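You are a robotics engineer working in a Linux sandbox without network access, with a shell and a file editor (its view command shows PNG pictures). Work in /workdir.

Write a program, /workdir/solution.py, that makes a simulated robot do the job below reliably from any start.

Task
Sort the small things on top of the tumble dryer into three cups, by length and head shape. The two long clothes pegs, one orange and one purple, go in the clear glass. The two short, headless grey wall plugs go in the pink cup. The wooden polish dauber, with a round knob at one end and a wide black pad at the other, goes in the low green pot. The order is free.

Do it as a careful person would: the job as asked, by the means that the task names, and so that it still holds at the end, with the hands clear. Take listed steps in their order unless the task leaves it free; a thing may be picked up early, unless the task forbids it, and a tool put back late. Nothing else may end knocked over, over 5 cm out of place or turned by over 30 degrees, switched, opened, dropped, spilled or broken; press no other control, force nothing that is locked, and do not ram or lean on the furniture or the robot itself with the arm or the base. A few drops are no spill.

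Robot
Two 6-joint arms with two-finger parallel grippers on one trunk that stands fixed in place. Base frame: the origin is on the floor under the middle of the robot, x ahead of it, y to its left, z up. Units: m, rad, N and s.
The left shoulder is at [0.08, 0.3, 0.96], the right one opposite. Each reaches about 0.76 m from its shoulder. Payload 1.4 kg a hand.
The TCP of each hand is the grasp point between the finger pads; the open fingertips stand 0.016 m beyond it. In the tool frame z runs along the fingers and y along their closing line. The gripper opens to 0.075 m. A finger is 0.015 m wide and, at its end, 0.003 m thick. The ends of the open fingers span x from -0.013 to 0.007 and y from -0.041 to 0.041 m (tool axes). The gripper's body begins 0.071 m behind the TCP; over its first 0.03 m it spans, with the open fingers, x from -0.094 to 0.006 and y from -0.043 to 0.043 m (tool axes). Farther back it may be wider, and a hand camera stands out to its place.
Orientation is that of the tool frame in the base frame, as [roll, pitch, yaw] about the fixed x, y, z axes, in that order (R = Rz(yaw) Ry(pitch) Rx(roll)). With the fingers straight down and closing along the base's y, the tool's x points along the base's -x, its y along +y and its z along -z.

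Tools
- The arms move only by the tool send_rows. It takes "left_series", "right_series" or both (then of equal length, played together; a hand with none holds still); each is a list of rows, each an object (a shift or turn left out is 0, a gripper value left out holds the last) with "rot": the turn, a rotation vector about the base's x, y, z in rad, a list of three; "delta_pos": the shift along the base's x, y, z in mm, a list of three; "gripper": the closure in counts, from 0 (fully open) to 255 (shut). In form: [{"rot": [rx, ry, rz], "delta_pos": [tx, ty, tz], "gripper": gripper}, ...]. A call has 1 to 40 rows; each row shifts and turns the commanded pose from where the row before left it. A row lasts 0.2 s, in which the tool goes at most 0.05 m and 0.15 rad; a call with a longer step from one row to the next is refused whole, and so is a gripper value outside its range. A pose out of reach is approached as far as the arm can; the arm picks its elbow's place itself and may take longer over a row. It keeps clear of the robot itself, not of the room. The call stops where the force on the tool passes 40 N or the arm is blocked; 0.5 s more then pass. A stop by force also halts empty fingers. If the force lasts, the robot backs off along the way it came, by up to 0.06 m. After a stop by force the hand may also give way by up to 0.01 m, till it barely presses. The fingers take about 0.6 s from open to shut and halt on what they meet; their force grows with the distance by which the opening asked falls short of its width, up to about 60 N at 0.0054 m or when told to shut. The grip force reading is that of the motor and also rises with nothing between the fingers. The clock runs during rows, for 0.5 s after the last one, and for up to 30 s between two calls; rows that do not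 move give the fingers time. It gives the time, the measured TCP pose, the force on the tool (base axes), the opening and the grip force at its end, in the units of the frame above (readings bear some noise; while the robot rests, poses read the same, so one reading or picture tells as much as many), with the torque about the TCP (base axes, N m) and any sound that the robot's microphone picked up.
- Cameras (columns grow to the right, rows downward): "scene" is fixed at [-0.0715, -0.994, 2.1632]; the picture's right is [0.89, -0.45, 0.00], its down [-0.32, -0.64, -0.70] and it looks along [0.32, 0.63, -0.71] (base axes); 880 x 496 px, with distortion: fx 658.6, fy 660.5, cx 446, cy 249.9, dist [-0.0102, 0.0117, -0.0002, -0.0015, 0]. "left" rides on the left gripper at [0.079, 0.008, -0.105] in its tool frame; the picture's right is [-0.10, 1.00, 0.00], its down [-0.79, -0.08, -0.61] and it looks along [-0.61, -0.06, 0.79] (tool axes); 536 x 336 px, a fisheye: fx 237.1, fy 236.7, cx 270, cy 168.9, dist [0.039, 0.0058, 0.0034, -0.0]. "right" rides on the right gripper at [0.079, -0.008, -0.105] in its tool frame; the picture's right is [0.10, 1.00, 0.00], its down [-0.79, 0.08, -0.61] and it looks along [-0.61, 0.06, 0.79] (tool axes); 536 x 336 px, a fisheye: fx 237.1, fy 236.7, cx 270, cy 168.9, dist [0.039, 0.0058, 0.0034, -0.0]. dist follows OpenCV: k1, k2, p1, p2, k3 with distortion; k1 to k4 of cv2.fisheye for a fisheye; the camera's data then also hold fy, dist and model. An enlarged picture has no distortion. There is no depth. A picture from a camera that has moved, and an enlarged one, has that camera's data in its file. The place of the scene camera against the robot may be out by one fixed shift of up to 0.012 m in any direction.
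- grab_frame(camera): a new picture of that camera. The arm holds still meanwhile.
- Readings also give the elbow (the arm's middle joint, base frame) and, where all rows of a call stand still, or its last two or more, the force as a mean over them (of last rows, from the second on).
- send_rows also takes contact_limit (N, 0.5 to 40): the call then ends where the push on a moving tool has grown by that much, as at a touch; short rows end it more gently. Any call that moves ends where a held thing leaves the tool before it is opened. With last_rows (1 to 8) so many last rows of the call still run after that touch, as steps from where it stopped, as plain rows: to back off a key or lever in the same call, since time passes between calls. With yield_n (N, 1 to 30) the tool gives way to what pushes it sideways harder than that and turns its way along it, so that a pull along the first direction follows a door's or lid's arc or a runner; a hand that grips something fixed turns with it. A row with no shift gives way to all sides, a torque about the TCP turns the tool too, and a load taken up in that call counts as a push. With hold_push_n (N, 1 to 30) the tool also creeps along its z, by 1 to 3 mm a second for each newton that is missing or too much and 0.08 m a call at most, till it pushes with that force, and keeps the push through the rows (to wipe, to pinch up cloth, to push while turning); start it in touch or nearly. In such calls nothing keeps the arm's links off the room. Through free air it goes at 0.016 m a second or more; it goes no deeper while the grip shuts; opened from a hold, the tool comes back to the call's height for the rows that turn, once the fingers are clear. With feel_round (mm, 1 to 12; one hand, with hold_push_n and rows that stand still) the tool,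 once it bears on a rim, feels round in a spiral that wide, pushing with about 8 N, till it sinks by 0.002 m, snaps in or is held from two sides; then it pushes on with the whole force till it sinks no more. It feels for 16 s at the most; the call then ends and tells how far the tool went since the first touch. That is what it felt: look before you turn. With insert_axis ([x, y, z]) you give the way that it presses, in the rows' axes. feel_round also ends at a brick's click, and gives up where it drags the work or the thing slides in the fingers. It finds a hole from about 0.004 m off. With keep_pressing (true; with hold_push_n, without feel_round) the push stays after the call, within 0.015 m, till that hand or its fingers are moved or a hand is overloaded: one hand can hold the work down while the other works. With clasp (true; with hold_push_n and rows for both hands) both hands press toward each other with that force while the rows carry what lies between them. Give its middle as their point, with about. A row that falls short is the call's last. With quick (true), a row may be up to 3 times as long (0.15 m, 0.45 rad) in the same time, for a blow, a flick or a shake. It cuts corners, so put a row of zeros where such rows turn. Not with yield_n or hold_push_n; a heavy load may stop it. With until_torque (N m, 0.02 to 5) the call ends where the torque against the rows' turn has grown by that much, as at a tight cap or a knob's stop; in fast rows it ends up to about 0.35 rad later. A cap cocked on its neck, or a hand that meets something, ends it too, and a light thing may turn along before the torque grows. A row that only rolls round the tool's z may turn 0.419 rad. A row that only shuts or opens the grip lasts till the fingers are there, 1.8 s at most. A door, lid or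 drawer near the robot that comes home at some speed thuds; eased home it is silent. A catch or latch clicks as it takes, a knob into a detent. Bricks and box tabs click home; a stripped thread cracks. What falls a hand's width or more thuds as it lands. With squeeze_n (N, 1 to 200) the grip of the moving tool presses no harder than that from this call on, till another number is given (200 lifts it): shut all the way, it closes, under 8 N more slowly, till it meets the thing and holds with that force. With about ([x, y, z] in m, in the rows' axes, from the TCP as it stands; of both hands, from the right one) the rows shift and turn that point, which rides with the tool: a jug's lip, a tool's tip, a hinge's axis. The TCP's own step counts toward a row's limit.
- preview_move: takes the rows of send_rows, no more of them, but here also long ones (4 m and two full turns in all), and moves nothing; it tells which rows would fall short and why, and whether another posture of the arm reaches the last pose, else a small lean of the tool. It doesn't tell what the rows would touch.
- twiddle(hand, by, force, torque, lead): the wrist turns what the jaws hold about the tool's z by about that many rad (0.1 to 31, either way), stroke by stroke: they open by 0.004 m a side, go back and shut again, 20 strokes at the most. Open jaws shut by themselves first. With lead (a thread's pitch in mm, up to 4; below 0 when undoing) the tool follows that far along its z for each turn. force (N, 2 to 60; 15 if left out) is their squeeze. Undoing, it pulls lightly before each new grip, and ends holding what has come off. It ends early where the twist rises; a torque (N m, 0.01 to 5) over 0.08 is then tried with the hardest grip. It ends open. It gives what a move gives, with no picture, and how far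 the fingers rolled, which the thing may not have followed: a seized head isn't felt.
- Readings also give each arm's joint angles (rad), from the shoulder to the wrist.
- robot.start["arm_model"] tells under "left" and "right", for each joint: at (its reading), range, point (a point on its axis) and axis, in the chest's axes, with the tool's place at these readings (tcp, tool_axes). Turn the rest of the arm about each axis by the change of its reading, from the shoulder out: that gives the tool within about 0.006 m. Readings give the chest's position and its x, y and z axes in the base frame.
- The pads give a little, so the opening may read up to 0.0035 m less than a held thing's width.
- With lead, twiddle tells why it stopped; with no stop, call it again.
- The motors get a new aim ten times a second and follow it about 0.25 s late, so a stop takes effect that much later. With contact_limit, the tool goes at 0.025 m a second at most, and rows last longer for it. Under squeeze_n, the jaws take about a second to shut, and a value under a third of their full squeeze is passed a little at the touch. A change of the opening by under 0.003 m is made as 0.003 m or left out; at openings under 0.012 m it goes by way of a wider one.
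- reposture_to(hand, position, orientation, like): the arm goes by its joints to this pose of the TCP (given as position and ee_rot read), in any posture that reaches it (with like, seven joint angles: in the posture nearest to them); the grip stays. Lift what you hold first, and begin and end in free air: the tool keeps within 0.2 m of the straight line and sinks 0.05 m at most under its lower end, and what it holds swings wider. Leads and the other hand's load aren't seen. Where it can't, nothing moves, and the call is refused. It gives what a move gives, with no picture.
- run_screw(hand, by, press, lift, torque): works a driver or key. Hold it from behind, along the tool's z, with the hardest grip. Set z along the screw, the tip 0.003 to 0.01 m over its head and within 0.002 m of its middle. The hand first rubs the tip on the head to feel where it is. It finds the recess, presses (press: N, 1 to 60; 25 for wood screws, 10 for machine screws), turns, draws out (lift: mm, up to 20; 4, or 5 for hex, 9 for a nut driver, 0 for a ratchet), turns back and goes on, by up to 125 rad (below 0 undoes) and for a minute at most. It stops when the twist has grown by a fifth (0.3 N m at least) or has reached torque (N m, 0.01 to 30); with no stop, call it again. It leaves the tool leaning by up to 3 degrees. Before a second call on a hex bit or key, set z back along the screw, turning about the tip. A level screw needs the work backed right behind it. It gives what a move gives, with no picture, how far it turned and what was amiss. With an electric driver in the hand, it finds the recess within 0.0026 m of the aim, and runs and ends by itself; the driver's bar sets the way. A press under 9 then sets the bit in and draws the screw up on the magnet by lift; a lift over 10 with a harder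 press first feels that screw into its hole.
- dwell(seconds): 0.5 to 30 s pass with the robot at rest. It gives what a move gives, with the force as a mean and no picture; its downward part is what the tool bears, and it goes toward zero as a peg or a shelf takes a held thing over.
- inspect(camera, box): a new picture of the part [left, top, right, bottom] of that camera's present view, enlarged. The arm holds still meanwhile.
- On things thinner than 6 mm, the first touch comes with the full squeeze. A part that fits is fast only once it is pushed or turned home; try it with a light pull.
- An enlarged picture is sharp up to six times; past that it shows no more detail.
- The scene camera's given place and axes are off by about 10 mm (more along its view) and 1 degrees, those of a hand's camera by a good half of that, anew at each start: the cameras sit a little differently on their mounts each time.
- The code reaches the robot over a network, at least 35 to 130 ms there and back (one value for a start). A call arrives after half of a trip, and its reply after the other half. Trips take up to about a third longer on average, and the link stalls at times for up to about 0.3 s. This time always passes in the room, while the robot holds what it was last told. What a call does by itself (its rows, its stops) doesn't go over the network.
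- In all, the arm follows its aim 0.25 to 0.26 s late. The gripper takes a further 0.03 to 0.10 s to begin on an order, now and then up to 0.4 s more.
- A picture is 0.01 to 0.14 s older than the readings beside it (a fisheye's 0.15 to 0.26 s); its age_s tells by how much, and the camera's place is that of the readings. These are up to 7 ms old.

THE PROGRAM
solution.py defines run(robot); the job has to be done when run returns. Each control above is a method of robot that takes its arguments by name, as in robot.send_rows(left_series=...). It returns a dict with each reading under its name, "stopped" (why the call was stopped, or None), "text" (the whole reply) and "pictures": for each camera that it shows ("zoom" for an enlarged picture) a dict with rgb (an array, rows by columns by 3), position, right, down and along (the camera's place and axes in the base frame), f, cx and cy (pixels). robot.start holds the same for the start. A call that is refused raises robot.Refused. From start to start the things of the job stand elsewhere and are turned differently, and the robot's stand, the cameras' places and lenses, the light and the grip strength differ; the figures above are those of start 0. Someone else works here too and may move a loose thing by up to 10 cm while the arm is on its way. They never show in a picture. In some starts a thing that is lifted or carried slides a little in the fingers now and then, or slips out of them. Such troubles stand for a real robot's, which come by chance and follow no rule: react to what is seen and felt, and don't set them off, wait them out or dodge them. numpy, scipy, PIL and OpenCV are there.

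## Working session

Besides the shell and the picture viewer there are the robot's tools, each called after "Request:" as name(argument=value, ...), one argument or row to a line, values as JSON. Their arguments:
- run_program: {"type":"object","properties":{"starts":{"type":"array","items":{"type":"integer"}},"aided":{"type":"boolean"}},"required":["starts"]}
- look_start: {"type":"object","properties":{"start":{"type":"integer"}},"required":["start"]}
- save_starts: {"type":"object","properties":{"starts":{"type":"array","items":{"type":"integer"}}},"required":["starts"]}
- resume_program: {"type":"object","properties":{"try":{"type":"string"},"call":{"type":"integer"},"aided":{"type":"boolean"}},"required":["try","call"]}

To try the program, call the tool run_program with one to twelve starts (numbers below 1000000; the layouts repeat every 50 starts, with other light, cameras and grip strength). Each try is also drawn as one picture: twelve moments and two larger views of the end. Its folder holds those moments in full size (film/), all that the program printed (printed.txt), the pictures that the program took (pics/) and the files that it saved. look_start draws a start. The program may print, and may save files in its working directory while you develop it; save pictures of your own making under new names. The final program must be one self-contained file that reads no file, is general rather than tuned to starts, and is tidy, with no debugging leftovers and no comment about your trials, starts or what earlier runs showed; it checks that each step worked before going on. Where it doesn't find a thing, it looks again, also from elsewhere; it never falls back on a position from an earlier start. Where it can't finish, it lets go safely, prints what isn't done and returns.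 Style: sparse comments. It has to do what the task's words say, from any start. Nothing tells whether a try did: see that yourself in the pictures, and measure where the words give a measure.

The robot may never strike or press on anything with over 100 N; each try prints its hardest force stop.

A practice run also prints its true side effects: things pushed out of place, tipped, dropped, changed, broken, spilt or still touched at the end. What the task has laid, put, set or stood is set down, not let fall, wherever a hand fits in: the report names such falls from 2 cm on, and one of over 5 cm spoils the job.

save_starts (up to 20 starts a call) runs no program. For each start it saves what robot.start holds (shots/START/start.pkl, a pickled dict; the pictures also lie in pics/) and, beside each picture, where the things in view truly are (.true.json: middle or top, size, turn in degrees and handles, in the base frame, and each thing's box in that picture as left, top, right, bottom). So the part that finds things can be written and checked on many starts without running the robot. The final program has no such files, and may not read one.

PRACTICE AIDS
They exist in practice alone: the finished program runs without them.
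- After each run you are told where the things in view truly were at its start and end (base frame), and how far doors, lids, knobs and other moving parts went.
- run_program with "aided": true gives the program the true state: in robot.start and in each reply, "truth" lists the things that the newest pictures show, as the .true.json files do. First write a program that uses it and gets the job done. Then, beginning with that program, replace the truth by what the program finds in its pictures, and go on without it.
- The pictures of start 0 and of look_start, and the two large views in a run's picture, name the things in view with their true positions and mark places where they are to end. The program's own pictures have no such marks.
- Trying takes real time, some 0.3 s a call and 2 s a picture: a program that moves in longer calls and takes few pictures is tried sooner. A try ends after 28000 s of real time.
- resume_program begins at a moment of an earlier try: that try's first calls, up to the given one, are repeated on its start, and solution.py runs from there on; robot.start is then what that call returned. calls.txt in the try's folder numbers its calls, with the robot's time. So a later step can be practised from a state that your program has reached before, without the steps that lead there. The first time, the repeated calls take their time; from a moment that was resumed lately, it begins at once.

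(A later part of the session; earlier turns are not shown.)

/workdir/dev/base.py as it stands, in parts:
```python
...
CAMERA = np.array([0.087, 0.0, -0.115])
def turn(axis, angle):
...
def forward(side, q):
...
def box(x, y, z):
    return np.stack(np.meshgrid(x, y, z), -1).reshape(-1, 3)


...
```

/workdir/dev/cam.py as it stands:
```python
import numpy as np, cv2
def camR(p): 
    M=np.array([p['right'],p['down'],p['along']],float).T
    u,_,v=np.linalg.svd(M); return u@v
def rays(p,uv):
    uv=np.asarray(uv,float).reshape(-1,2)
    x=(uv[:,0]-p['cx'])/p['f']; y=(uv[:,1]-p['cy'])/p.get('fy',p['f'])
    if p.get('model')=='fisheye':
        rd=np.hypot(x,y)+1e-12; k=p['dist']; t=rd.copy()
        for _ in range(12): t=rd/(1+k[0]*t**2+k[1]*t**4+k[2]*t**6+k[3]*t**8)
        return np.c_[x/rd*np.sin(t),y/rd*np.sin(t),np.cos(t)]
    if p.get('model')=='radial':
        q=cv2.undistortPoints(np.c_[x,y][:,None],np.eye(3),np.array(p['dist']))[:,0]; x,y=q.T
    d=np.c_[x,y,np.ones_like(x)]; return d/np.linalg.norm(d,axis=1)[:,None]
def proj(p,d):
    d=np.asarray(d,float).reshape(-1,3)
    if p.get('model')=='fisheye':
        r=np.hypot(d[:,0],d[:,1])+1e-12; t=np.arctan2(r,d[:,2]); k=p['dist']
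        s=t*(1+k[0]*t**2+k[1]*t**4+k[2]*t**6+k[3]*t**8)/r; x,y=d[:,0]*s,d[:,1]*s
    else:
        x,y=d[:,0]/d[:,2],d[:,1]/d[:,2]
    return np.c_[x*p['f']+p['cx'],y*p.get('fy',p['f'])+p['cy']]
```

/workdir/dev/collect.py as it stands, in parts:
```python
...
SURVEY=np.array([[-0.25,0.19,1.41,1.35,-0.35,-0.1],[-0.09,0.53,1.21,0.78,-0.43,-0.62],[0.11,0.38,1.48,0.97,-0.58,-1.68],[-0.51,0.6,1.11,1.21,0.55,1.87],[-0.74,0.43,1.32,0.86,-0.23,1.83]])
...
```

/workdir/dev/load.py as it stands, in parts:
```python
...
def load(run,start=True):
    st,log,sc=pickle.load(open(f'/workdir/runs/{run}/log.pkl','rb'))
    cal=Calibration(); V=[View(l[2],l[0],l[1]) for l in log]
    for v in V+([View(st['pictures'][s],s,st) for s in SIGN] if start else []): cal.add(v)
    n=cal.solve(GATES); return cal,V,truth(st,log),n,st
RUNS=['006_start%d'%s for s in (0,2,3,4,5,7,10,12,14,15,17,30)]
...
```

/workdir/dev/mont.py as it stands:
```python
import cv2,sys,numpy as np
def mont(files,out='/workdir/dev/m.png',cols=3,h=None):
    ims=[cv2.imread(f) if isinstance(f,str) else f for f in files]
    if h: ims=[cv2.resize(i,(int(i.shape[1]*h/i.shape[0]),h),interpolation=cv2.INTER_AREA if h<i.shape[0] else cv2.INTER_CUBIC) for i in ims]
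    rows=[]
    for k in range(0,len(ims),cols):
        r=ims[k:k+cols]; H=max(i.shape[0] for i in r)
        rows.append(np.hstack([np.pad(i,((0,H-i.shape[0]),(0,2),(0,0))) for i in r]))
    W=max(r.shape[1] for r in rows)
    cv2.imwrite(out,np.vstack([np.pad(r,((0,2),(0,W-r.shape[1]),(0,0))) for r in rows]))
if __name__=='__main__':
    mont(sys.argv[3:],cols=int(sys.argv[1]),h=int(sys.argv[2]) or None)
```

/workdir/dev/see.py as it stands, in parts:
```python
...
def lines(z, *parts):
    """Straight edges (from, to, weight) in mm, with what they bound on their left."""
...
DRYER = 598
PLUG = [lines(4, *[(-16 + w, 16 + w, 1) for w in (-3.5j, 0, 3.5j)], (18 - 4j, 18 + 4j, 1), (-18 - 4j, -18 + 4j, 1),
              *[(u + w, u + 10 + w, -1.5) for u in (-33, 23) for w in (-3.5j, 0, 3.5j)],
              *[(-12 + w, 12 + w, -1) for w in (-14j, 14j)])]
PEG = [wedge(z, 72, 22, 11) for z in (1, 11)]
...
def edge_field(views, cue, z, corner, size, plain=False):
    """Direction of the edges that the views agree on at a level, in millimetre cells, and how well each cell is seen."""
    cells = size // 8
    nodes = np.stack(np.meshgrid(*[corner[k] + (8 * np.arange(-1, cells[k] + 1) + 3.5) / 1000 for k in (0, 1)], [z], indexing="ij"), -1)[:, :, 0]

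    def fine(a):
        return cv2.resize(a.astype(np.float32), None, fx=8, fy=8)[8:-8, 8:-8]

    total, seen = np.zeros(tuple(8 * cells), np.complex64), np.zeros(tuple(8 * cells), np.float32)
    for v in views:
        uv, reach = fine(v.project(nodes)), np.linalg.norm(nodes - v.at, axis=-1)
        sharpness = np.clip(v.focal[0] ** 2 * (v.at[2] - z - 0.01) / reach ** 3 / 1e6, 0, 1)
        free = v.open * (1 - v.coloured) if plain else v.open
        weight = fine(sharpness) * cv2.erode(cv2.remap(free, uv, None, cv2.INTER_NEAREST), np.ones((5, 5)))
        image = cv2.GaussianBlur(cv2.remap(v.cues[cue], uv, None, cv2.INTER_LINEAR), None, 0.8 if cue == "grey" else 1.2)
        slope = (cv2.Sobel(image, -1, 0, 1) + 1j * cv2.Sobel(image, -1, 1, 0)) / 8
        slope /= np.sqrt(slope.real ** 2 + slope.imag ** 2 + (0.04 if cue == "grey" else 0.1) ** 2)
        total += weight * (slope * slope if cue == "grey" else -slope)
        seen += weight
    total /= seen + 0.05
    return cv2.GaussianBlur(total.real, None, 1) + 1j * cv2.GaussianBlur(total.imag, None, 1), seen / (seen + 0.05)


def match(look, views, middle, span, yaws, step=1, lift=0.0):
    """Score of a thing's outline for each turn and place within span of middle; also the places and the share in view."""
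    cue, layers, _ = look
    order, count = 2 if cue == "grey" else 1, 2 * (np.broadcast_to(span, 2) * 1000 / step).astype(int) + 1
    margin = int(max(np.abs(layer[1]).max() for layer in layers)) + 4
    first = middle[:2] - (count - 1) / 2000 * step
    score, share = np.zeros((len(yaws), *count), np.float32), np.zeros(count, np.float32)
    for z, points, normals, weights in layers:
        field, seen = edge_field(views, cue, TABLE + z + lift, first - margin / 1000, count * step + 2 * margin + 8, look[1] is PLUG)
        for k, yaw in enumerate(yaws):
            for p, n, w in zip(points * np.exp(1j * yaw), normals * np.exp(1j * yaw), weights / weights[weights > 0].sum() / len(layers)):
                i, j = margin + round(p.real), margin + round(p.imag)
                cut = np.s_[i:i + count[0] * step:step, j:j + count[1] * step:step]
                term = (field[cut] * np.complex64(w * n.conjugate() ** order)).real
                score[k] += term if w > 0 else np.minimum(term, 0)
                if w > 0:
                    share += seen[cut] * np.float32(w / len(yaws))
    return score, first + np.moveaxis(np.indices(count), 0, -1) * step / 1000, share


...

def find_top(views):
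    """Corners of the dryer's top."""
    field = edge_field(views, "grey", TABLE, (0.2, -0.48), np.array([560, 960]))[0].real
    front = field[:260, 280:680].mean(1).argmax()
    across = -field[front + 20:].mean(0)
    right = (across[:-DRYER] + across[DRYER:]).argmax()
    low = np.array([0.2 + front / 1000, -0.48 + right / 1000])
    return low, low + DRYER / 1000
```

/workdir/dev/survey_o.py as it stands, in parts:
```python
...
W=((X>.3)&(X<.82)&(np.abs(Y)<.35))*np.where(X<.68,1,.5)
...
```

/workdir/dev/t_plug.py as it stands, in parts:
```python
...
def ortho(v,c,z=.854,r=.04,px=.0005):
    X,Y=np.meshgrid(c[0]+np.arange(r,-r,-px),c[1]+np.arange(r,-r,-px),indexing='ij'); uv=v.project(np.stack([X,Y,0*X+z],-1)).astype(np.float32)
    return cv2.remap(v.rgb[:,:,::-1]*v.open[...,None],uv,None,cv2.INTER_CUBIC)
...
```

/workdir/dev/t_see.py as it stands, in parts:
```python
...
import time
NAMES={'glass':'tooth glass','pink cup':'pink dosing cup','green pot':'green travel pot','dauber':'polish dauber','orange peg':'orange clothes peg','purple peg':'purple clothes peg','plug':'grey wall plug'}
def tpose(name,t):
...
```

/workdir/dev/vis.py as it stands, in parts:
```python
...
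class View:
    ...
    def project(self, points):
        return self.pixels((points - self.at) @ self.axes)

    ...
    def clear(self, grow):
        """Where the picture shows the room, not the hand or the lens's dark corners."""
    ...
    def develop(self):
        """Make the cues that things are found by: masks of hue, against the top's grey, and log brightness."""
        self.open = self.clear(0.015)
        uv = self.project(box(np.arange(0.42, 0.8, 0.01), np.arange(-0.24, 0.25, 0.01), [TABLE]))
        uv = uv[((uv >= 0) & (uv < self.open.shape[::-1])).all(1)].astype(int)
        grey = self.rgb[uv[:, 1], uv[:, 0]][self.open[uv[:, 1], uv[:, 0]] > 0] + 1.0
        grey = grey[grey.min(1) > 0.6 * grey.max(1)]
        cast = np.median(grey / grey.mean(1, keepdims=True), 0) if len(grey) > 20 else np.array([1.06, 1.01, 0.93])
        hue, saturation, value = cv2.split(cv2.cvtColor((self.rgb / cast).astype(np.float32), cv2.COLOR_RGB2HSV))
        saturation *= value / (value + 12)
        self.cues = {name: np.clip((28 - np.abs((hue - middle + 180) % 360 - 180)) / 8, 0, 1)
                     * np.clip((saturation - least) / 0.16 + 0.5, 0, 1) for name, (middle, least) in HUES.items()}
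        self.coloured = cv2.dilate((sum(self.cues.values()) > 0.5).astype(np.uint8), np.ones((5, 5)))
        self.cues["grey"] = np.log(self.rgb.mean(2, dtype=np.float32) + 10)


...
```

View /workdir/dev/m.png

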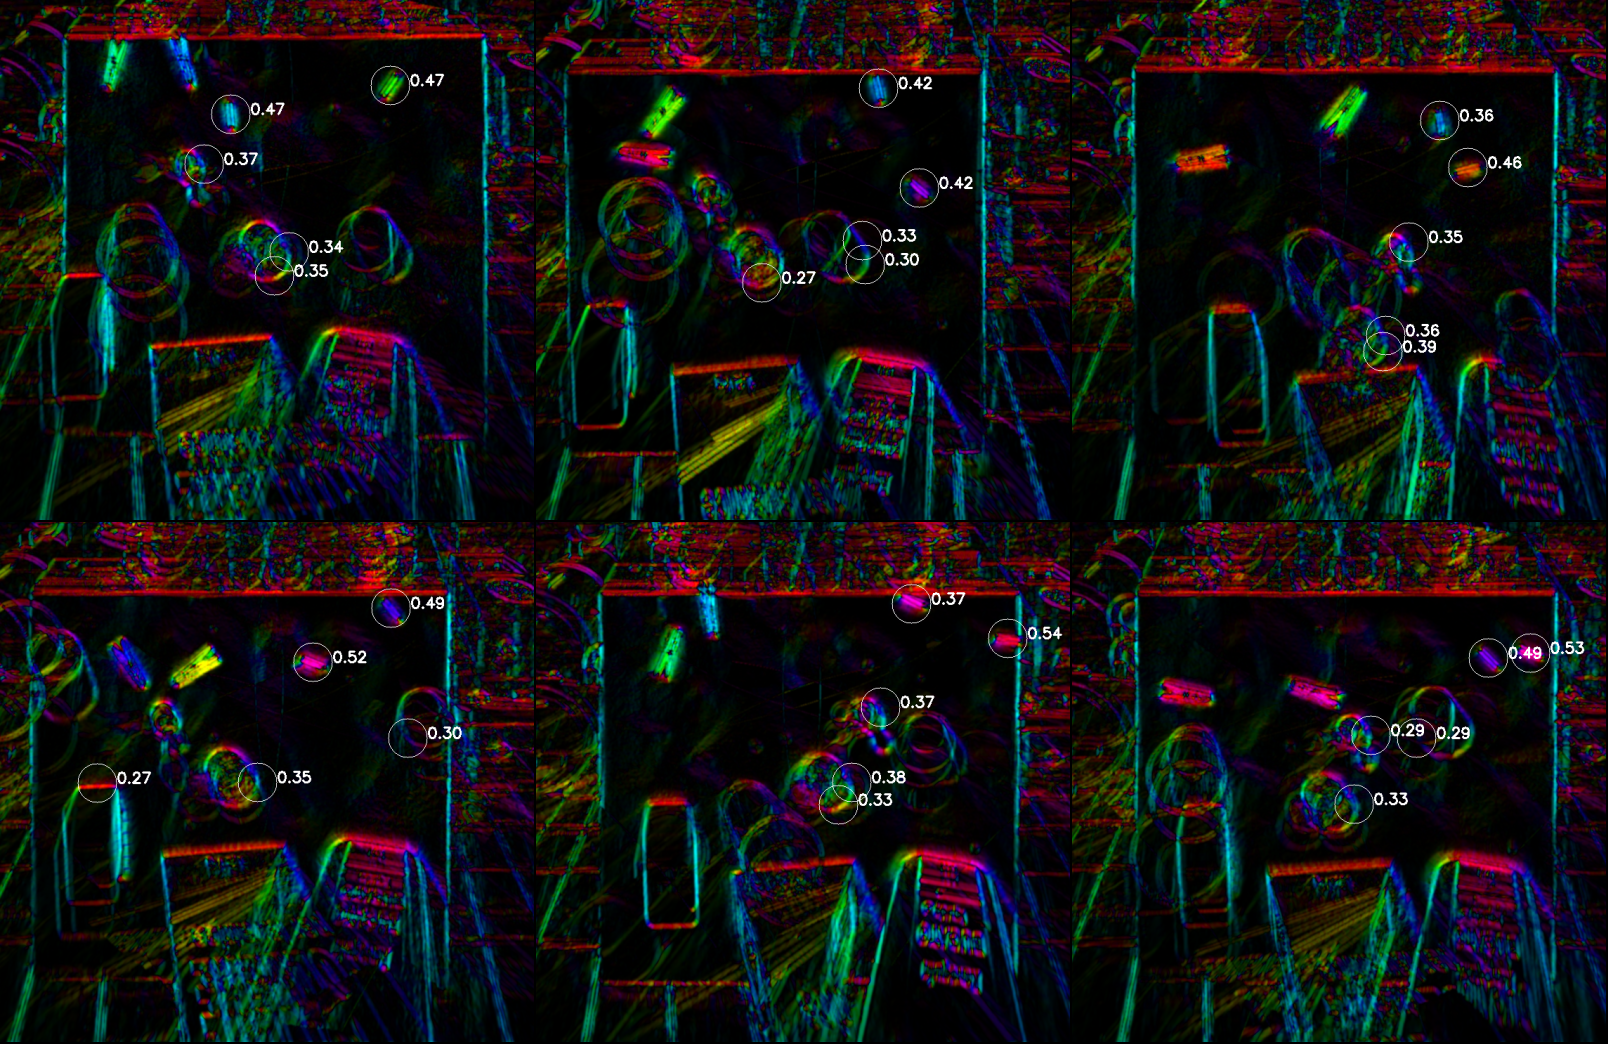

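```bash
cd /workdir/dev; cat > cache.py <<'E'
from load import *
import os
def cached(run):
    f=f'/tmp/{run}.pkl'
    if not os.path.exists(f):
        cal,V,T,n,st=load(run); pickle.dump((V,T),open(f,'wb'))
    V,T=pickle.load(open(f,'rb'))
    for v in V: v.develop()
    return V,T
E
cat > t3.py <<'E'
from cache import *
import see
src=open('see.py').read()
A=[("free = v.open * (1 - v.coloured) if plain else v.open","free = v.open"),("        total += weight *","        if plain: slope *= cv2.erode(1-cv2.remap(v.coloured,uv,None,cv2.INTER_NEAREST),np.ones((3,3)))\n        total += weight *")]
B=[("        slope = (cv2","        if plain: image = image - cv2.GaussianBlur(image,None,4)\n        slope = (cv2")]
T2=[("(0.04 if","(0.025 if")]
C=[("np.minimum(term, 0)","w*np.abs(field[cut])")]
D=[("(-14j, 14j)","(-11j, 11j)")]
E=[("(18 - 4j, 18 + 4j, 1), (-18 - 4j, -18 + 4j, 1)","(18 - 4j, 18 + 4j, 3), (-18 - 4j, -18 + 4j, 3)")]
D_={r:cached(r) for r in RUNS}
for label,reps in dict(base=[],A=A,AB=A+B,ABT=A+B+T2,AC=A+C,ABTC=A+B+T2+C,ABTD=A+B+T2+D,ABTE=A+B+T2+E,ABE=A+B+E).items():
    s=src
    for a,b in reps: assert a in s; s=s.replace(a,b)
    g={}; exec(s,g); tr=[];fa=[]
    for run,(V,T) in D_.items():
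        lo,hi=g['find_top'](V); F=g['peaks'](g['LOOKS']['plug'],V,(lo+hi)/2,.292,5)
        good=[min(np.hypot(*(f[0][:2]-t['xy'])) for t in T['grey wall plug'])<.01 for f in F]
        tr.append(([f[1] for f,k in zip(F,good) if k]+[0,0])[1]); fa.append([f[1] for f,k in zip(F,good) if not k][0])
    print(label,np.array(tr),np.array(fa),'%.2f'%(min(tr)/max(fa)),flush=True)
E
python3 t3.py
```

```text
base [0.47 0.47 0.42 0.38 0.44 0.45 0.36 0.49 0.37 0.4  0.49 0.36] [0.29 0.37 0.33 0.31 0.32 0.34 0.39 0.35 0.38 0.31 0.33 0.31] 0.93
A [0.47 0.47 0.42 0.38 0.44 0.45 0.36 0.49 0.37 0.4  0.49 0.36] [0.26 0.33 0.26 0.27 0.29 0.32 0.27 0.27 0.28 0.31 0.2  0.25] 1.10
AB [0.47 0.49 0.43 0.39 0.42 0.44 0.32 0.49 0.38 0.39 0.46 0.33] [0.29 0.26 0.23 0.22 0.3  0.29 0.24 0.22 0.29 0.34 0.16 0.3 ] 0.96
ABT [0.5  0.57 0.51 0.46 0.47 0.54 0.41 0.54 0.42 0.48 0.55 0.39] [0.35 0.36 0.24 0.29 0.32 0.33 0.26 0.29 0.31 0.36 0.2  0.33] 1.10
AC [0.41 0.37 0.33 0.34 0.38 0.39 0.29 0.37 0.3  0.35 0.44 0.29] [0.2  0.25 0.23 0.21 0.21 0.27 0.24 0.22 0.26 0.24 0.18 0.2 ] 1.07
ABTC [0.46 0.52 0.41 0.42 0.42 0.49 0.32 0.45 0.35 0.47 0.53 0.36] [0.28 0.24 0.2  0.23 0.27 0.29 0.2  0.23 0.3  0.29 0.19 0.27] 1.08
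ABTD [0.44 0.49 0.43 0.38 0.44 0.45 0.36 0.45 0.41 0.41 0.5  0.33] [0.32 0.35 0.24 0.27 0.32 0.33 0.25 0.28 0.31 0.36 0.19 0.32] 0.93
ABTE [0.42 0.5  0.42 0.37 0.35 0.45 0.33 0.46 0.31 0.38 0.48 0.35] [0.21 0.23 0.19 0.18 0.25 0.29 0.17 0.22 0.24 0.21 0.19 0.21] 1.10
ABE [0.38 0.43 0.37 0.32 0.31 0.37 0.26 0.42 0.27 0.3  0.41 0.3 ] [0.2  0.18 0.15 0.17 0.21 0.27 0.17 0.17 0.23 0.21 0.17 0.2 ] 0.98
```

```bash
cd /workdir/dev; python3 - <<'E'
s=open('t3.py').read()
s=s.replace("dict(base=[],A=A,AB=A+B,ABT=A+B+T2,AC=A+C,ABTC=A+B+T2+C,ABTD=A+B+T2+D,ABTE=A+B+T2+E,ABE=A+B+E)","dict(ATCE=A+T2+C+E,AB3=A+B+[('(0.04 if','(0.018 if')]+C+E,ABTCE=A+B+T2+C+E)")
s=s.replace("tr=[];fa=[]","tr=[];fa=[];out=[]").replace("    print(label","        c=[f[0] for f,k in zip(F,good) if not k][0]; out+=sorted([ortho(v,c,r=.05,px=.0008) for v in V],key=lambda im:-(im.max(2)>0).mean())[:4]\n    print(label").replace("import see","from t_plug import ortho")
s+="mont(out,cols=12)\n"
open('t3.py','w').write(s)
E
python3 t3.py
```

```text
ATCE [0.34 0.31 0.3  0.3  0.27 0.34 0.24 0.31 0.22 0.26 0.36 0.28] [0.16 0.21 0.19 0.16 0.17 0.21 0.18 0.17 0.21 0.17 0.15 0.17] 1.02
AB3 [0.38 0.48 0.38 0.36 0.31 0.44 0.3  0.4  0.28 0.39 0.46 0.34] [0.19 0.15 0.15 0.16 0.21 0.26 0.14 0.19 0.24 0.19 0.16 0.17] 1.09
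ABTCE [0.39 0.46 0.37 0.35 0.31 0.41 0.27 0.39 0.27 0.36 0.44 0.33] [0.18 0.15 0.16 0.15 0.19 0.26 0.13 0.18 0.24 0.18 0.15 0.16] 1.06
```

View /workdir/dev/m.png

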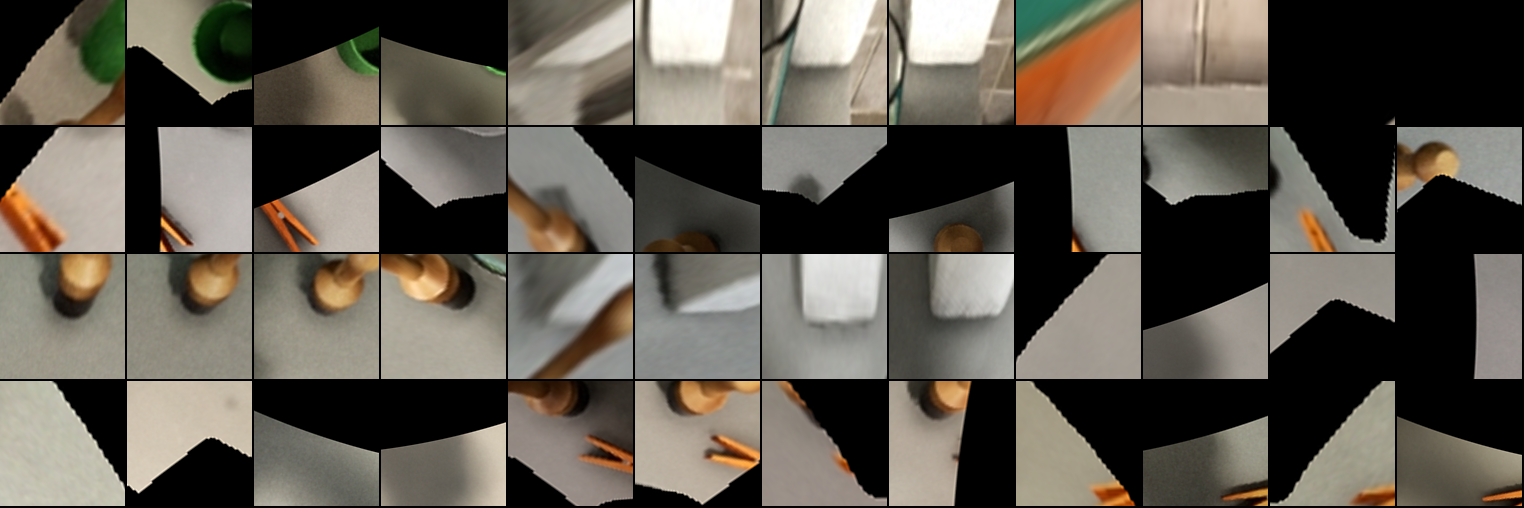

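```bash
cd /workdir/dev; python3 - <<'E'
s=open('see.py').read()
for a,b in [("        free = v.open * (1 - v.coloured) if plain else v.open\n",""),("cv2.remap(free,","cv2.remap(v.open,"),
 ("        slope = (cv2","        if plain:\n            image -= cv2.GaussianBlur(image, None, 4)\n        slope = (cv2"),
 ("(0.04 if cue","(0.02 if plain else 0.04 if cue"),
 ("        total += weight *","        if plain:\n            slope *= cv2.erode(1 - cv2.remap(v.coloured, uv, None, cv2.INTER_NEAREST), np.ones((3, 3)))\n        total += weight *"),
 ("np.minimum(term, 0)","w * np.abs(field[cut])"),
 ("(18 - 4j, 18 + 4j, 1), (-18 - 4j, -18 + 4j, 1)","(18 - 4j, 18 + 4j, 3), (-18 - 4j, -18 + 4j, 3)")]:
    assert a in s; s=s.replace(a,b)
open('see.py','w').write(s)
s=open('vis.py').read(); s=s.replace("self.clear(0.015)","self.clear(0.025)"); open('vis.py','w').write(s)
E
cat survey_o.py | head -60; python3 - <<'E'
import sys; sys.path.insert(0,'/workdir/dev')
from cache import *
from collect import SURVEY
for q in SURVEY: p,R=forward('left',q); print(p,p+R@CAMERA,np.degrees(np.pi-q[1:4].sum()))
V,T=cached(RUNS[0]); P=box(np.arange(.3,.9,.04),np.arange(-.34,.35,.04),[.854]).reshape(18,15,3); W=0
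for v in V:
    uv=v.project(P).astype(np.float32); r=np.linalg.norm(P-v.at,axis=-1); W=W+np.clip(v.focal[0]**2*(v.at[2]-.864)/r**3/1e6,0,1)*cv2.remap(v.open,uv,None,0)
print(W.T.round(1))
E
```

```text
from survey_t import *
rng=np.random.default_rng(2)
H=np.vstack(hand_pieces(0)+[CAMERA+box([-.015,.015],[-.015,.015],[-.015,.015])])
q=rng.uniform([-1.0,-.3,.6,0,-.6,-1.9],[.4,.9,2.2,1.42,.6,1.9],(60000,6)); p,R=forward('left',q)
lo=(np.einsum('nj,kj->nk',R[:,2],H)+p[:,2:]).min(1); mx=(np.einsum('nj,kj->nk',R[:,0],H)+p[:,:1]).max(1); my=(np.einsum('nj,kj->nk',R[:,1],H)+p[:,1:2]).min(1)
tilt=np.pi-q[:,1:4].sum(1)
g=(lo>.985)&(lo<1.08)&(mx<.66)&(my>-.1)&(tilt<1.0)&(p[:,0]>.25); q=q[g]; tilt=tilt[g]; print(len(q))
W=((X>.3)&(X<.82)&(np.abs(Y)<.35))*np.where(X<.68,1,.5)
slots=[(np.abs(q[:,5])<.4)&(tilt<.25),(q[:,5]>1.1)&(q[:,4]>.2),(q[:,5]>1.1)&(q[:,4]<-.2),(q[:,5]<-1.1),(np.abs(q[:,5])<.7)&(tilt>.6)]
cand=[rng.permutation(np.nonzero(s)[0])[:250] for s in slots]; C={i:cover(q[i]).astype(np.float32) for c in cand for i in c}
def tot(ids):
    A=np.array([C[i] for i in ids]); A=np.concatenate([A,A[:,:,::-1]]); return np.sort(A,0)[::-1]
def score(ids):
    A=tot(ids); return (W*(np.log(A[0]+.1)+np.log(A[1]+.1)+.7*np.log(A[2]+.1)+.3*np.log(A[3]+.1))).sum()
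ids=[c[0] for c in cand]
for it in range(3):
    for k,c in enumerate(cand): ids[k]=max(c,key=lambda i:score(ids[:k]+[i]+ids[k+1:]))
    print(score(ids))
out=[]
for i in ids: p,R=forward('left',q[i]); print(list(map(float,np.round(q[i],2))),'tcp',p,'cam',p+R@CAMERA,round(tilt[i],2))
for A in [C[i] for i in ids]+list(tot(ids)[:3]):
    im=cv2.applyColorMap((np.clip(A,0,1)*255).astype(np.uint8)[::-1,::-1],cv2.COLORMAP_JET); cv2.rectangle(im,(20,10),(140,110),(255,255,255),1); out.append(im)
mont(out,cols=8)
[0.35 0.16 1.04] [0.26 0.22 1.13] 10.977450436407137
[0.55 0.16 1.01] [0.42 0.18 1.07] 35.61463562703254
[0.5  0.22 1.01] [0.47 0.21 1.15] 17.85294397797702
[0.53 0.17 1.02] [0.53 0.19 1.16] 12.69632382179962
[ 0.44 -0.05  1.01] [0.5  0.05 1.1 ] 30.458015470855145Traceback (most recent call last):
  File "<stdin>", line 5, in <module>
ValueError: cannot reshape array of size 864 into shape (18,15,3)
```

```bash
cd /workdir/dev; python3 - <<'E'
import sys; sys.path.insert(0,'/workdir/dev')
from cache import *
V,T=cached(RUNS[0]); P=box(np.linspace(.3,.86,15),np.linspace(-.34,.34,18),[.854]).reshape(18,15,3); W=0
for v in V:
    uv=v.project(P).astype(np.float32); r=np.linalg.norm(P-v.at,axis=-1); W=W+np.clip(v.focal[0]**2*(v.at[2]-.864)/r**3/1e6,0,1)*cv2.remap(v.open,uv,None,0)
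print(W.T.round(1))
E
cat survey_t.py | head -30
```

```text
[[0.7 0.7 0.8 0.8 1.3 1.6 1.9 1.8 1.5 1.8 1.8 1.9 1.6 1.3 1.6 1.5 1.5 0.7]
 [1.4 1.6 1.8 1.7 1.3 1.7 2.1 2.1 2.  2.  2.1 2.1 1.7 1.3 1.9 1.8 1.6 1.4]
 [1.4 1.7 1.9 2.  1.3 1.8 2.3 2.3 2.3 2.3 2.3 2.3 1.8 2.  2.  1.8 1.7 1. ]
 [1.  1.7 1.9 2.  1.6 1.7 2.4 2.5 2.5 2.5 2.5 2.5 1.7 2.1 2.  1.9 1.7 1. ]
 [0.9 1.7 1.9 2.1 1.6 1.6 2.5 2.6 2.2 2.7 2.7 2.6 1.6 1.6 2.1 1.9 1.1 0.9]
 [0.9 1.8 2.8 3.1 2.5 1.6 1.6 2.4 2.  2.3 2.4 1.6 1.8 2.7 3.2 2.2 1.8 0.9]
 [1.4 1.7 2.  2.9 2.4 3.1 2.8 1.8 0.6 1.8 2.1 3.1 3.1 2.4 2.2 2.  1.7 1.4]
 [1.3 1.5 1.8 2.5 2.7 2.7 2.2 1.8 1.5 1.5 1.8 2.  2.7 2.7 2.5 2.3 1.5 1.2]
 [1.1 1.8 2.  2.2 2.3 2.  2.1 1.7 1.7 1.3 1.7 1.9 2.1 2.1 2.3 2.  1.8 1.4]
 [1.3 1.5 1.7 1.7 1.8 1.8 1.7 1.5 1.4 1.4 1.5 1.5 1.8 1.7 1.7 1.6 1.5 1.3]
 [0.8 1.3 1.3 1.4 1.5 1.4 1.4 1.3 1.2 1.2 1.3 1.3 1.3 1.4 1.4 1.3 1.1 0.8]
 [0.5 0.7 1.1 1.2 1.2 1.2 1.1 1.1 1.  1.  1.  1.1 1.1 1.1 1.1 1.  0.6 0.6]
 [0.5 0.5 0.6 1.  0.9 1.  0.7 0.9 0.9 1.  0.9 0.7 0.9 0.9 0.7 0.4 0.5 0.5]
 [0.4 0.4 0.4 0.5 0.8 0.8 0.6 0.7 0.7 0.8 0.7 0.6 0.6 0.6 0.6 0.3 0.3 0.4]
 [0.3 0.3 0.3 0.3 0.4 0.5 0.5 0.6 0.6 0.7 0.6 0.5 0.4 0.4 0.3 0.3 0.3 0.3]]
import sys,pickle; sys.path.insert(0,'/workdir/dev')
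from base import *
import cam
from mont import mont
np.set_printoptions(precision=2,suppress=True,linewidth=160)
st=pickle.load(open('/workdir/shots/0/start.pkl','rb')); pic=st['pictures']['left']
mask=np.zeros((336,536),np.uint8)
Rc=np.array([[-.1,1,0],[-.79,-.08,-.61],[-.61,-.06,.79]]).T; c=np.array([.079,.008,-.105])
for P in hand_pieces(0): cv2.fillConvexPoly(mask,cv2.convexHull(cam.proj(pic,(P-c)@Rc).astype(np.int32)),1)
def solve(p,tilt,side,roll):
    yaw=0
    for _ in range(20): q=inverse('left',np.array(p),aim(yaw,tilt,side,roll)); yaw=q[0]
    return q
X,Y=np.meshgrid(np.arange(.25,.9,.005),np.arange(-.4,.4,.005),indexing='ij'); G=np.stack([X,Y,0*X+.85],-1).reshape(-1,3)
def cover(q):
    p,R=forward('left',q); d=(G-p-R@c)@(R@Rc); uv=cam.proj(pic,d); u,v=uv.T
    ok=(u>0)&(u<535)&(v>0)&(v<335)&(np.hypot(u-270,v-169)<265); ok[ok]=mask[v[ok].astype(int),u[ok].astype(int)]==0
    L=np.linalg.norm(d,axis=1); h=(p+R@c)[2]-.85
    return (ok*np.sqrt(h/L)/L*.25).reshape(X.shape)
if __name__=='__main__':
  out=[]
  for a in [((.30,.27,.99),-.1,0,0),((.33,.10,.99),-.05,0,.5),((.47,.14,1.03),.3,.35,1.57),((.62,.08,1.06),.75,.25,1.9),((.56,.30,1.04),.5,-.35,-1.7),((.60,.12,1.03),.75,0,0),
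           ((.47,.14,1.03),.3,-.35,1.57),((.62,.08,1.06),.75,-.25,1.9),((.56,.30,1.04),.5,.35,-1.7),((.47,.14,1.03),.3,.35,-1.57),((.62,.2,1.06),.75,.4,-1.9),((.47,.3,1.03),.3,-.35,1.57)]:
    q=solve(*a); p,R=forward('left',q); print(a,q,((q>LOW)&(q<HIGH)).all(),'cam',p+R@c,(R@Rc)[:,2])
    im=cv2.applyColorMap((np.clip(cover(q),0,1)*255).astype(np.uint8)[::-1,::-1],cv2.COLORMAP_JET); cv2.rectangle(im,(20,10),(140,110),(255,255,255),1); out.append(im)
  mont(out,cols=6)
```

```bash
cd /workdir/dev; cat > t4.py <<'E'
from cache import *
from see import *
def block(z, depth, width, deep=None):
    a, b, d = -depth/2 + .5j*width, -depth/2 - .5j*width, deep or depth
    return lines(z, (a+d, a, 1), (a, b, 1), (b, b+d, 1), *([] if deep else [(b+d, a+d, 1)]))
B={'box':('label',[block(1,80,172,40)],0,(80,172,220)),'jug':('green',[block(8,90,140,45)],0,(90,140,200)),'salt':('grey',[block(60,96,56),block(1,96,58,40)],0,(100,60,60))}
out=[]
for run in RUNS:
    V,T=cached(run); lo,hi=find_top(V); res=[]
    for v in V: v.cues['label']=np.maximum(v.cues['teal'],v.cues['warm'])
    ims=[V[k].rgb[:,:,::-1].copy() for k in (2,3,8)]
    for n,l in B.items():
        yaws=np.arange(-.4,.41,.08); sc,pl,sh=match(l[:3],V,(lo+hi)/2+[.13,0],np.array([.15,.28]),yaws,3); k,i,j=np.unravel_index(sc.argmax(),sc.shape)
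        best=sc.max(); sc[:,np.linalg.norm(pl-pl[i,j],axis=-1)<.04]=0
        res.append('%s %.2f(%.2f) %s %.2f'%(n,best,sc.max(),((pl[i,j]-lo)*1000).round(),yaws[k]))
        d,w,h=np.array(l[3])/1000; C=box([-d/2,d/2],[-w/2,w/2],[0,h])@turn(2,yaws[k]).T+np.r_[pl[i,j],TABLE]
        for im,kk in zip(ims,(2,3,8)):
            for a in range(8):
                for b in range(a):
                    if bin(a^b).count('1')==1: cv2.polylines(im,[V[kk].project(np.linspace(C[a],C[b],10)).astype(np.int32)],False,(0,0,255))
    print(run,' | '.join(res)); out+=ims
mont(out[:6]+out[18:21]+out[33:36],cols=3)
E
python3 t4.py
```

```text
006_start0 box 0.38(0.19) [423. 281.] 0.08 | jug 0.31(0.25) [411. 494.] -0.16 | salt 0.36(0.15) [336.  98.] 0.00
006_start2 box 0.42(0.23) [474. 212.] 0.08 | jug 0.33(0.21) [465. 422.] -0.16 | salt 0.28(0.23) [384.  32.] 0.08
006_start3 box 0.38(0.17) [462. 245.] 0.08 | jug 0.32(0.21) [465. 452.] 0.00 | salt 0.20(0.19) [381.  65.] 0.08
006_start4 box 0.33(0.19) [513. 281.] 0.08 | jug 0.29(0.20) [522. 494.] 0.00 | salt 0.31(0.21) [429.  98.] 0.00
006_start5 box 0.35(0.17) [474. 233.] 0.08 | jug 0.34(0.23) [459. 440.] -0.16 | salt 0.34(0.19) [384.  50.] 0.08
006_start7 box 0.42(0.22) [471. 206.] 0.08 | jug 0.26(0.23) [477. 419.] -0.16 | salt 0.33(0.22) [384.  23.] 0.00
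006_start10 box 0.27(0.19) [471. 317.] 0.08 | jug 0.28(0.22) [483. 533.] 0.00 | salt 0.29(0.18) [384. 137.] 0.00
006_start12 box 0.41(0.17) [408. 281.] 0.08 | jug 0.29(0.19) [414. 488.] 0.08 | salt 0.31(0.19) [324. 101.] 0.08
006_start14 box 0.32(0.20) [429. 278.] 0.08 | jug 0.30(0.30) [417. 494.] -0.16 | salt 0.30(0.21) [339.  98.] 0.00
006_start15 box 0.40(0.17) [531. 281.] 0.08 | jug 0.24(0.18) [543. 491.] -0.08 | salt 0.34(0.21) [444.  98.] 0.00
006_start17 box 0.35(0.15) [435. 281.] 0.08 | jug 0.30(0.21) [438. 491.] -0.16 | salt 0.26(0.18) [342.  98.] 0.00
006_start30 box 0.36(0.21) [525. 275.] 0.08 | jug 0.33(0.25) [540. 488.] -0.08 | salt 0.26(0.18) [444.  95.] 0.00
```

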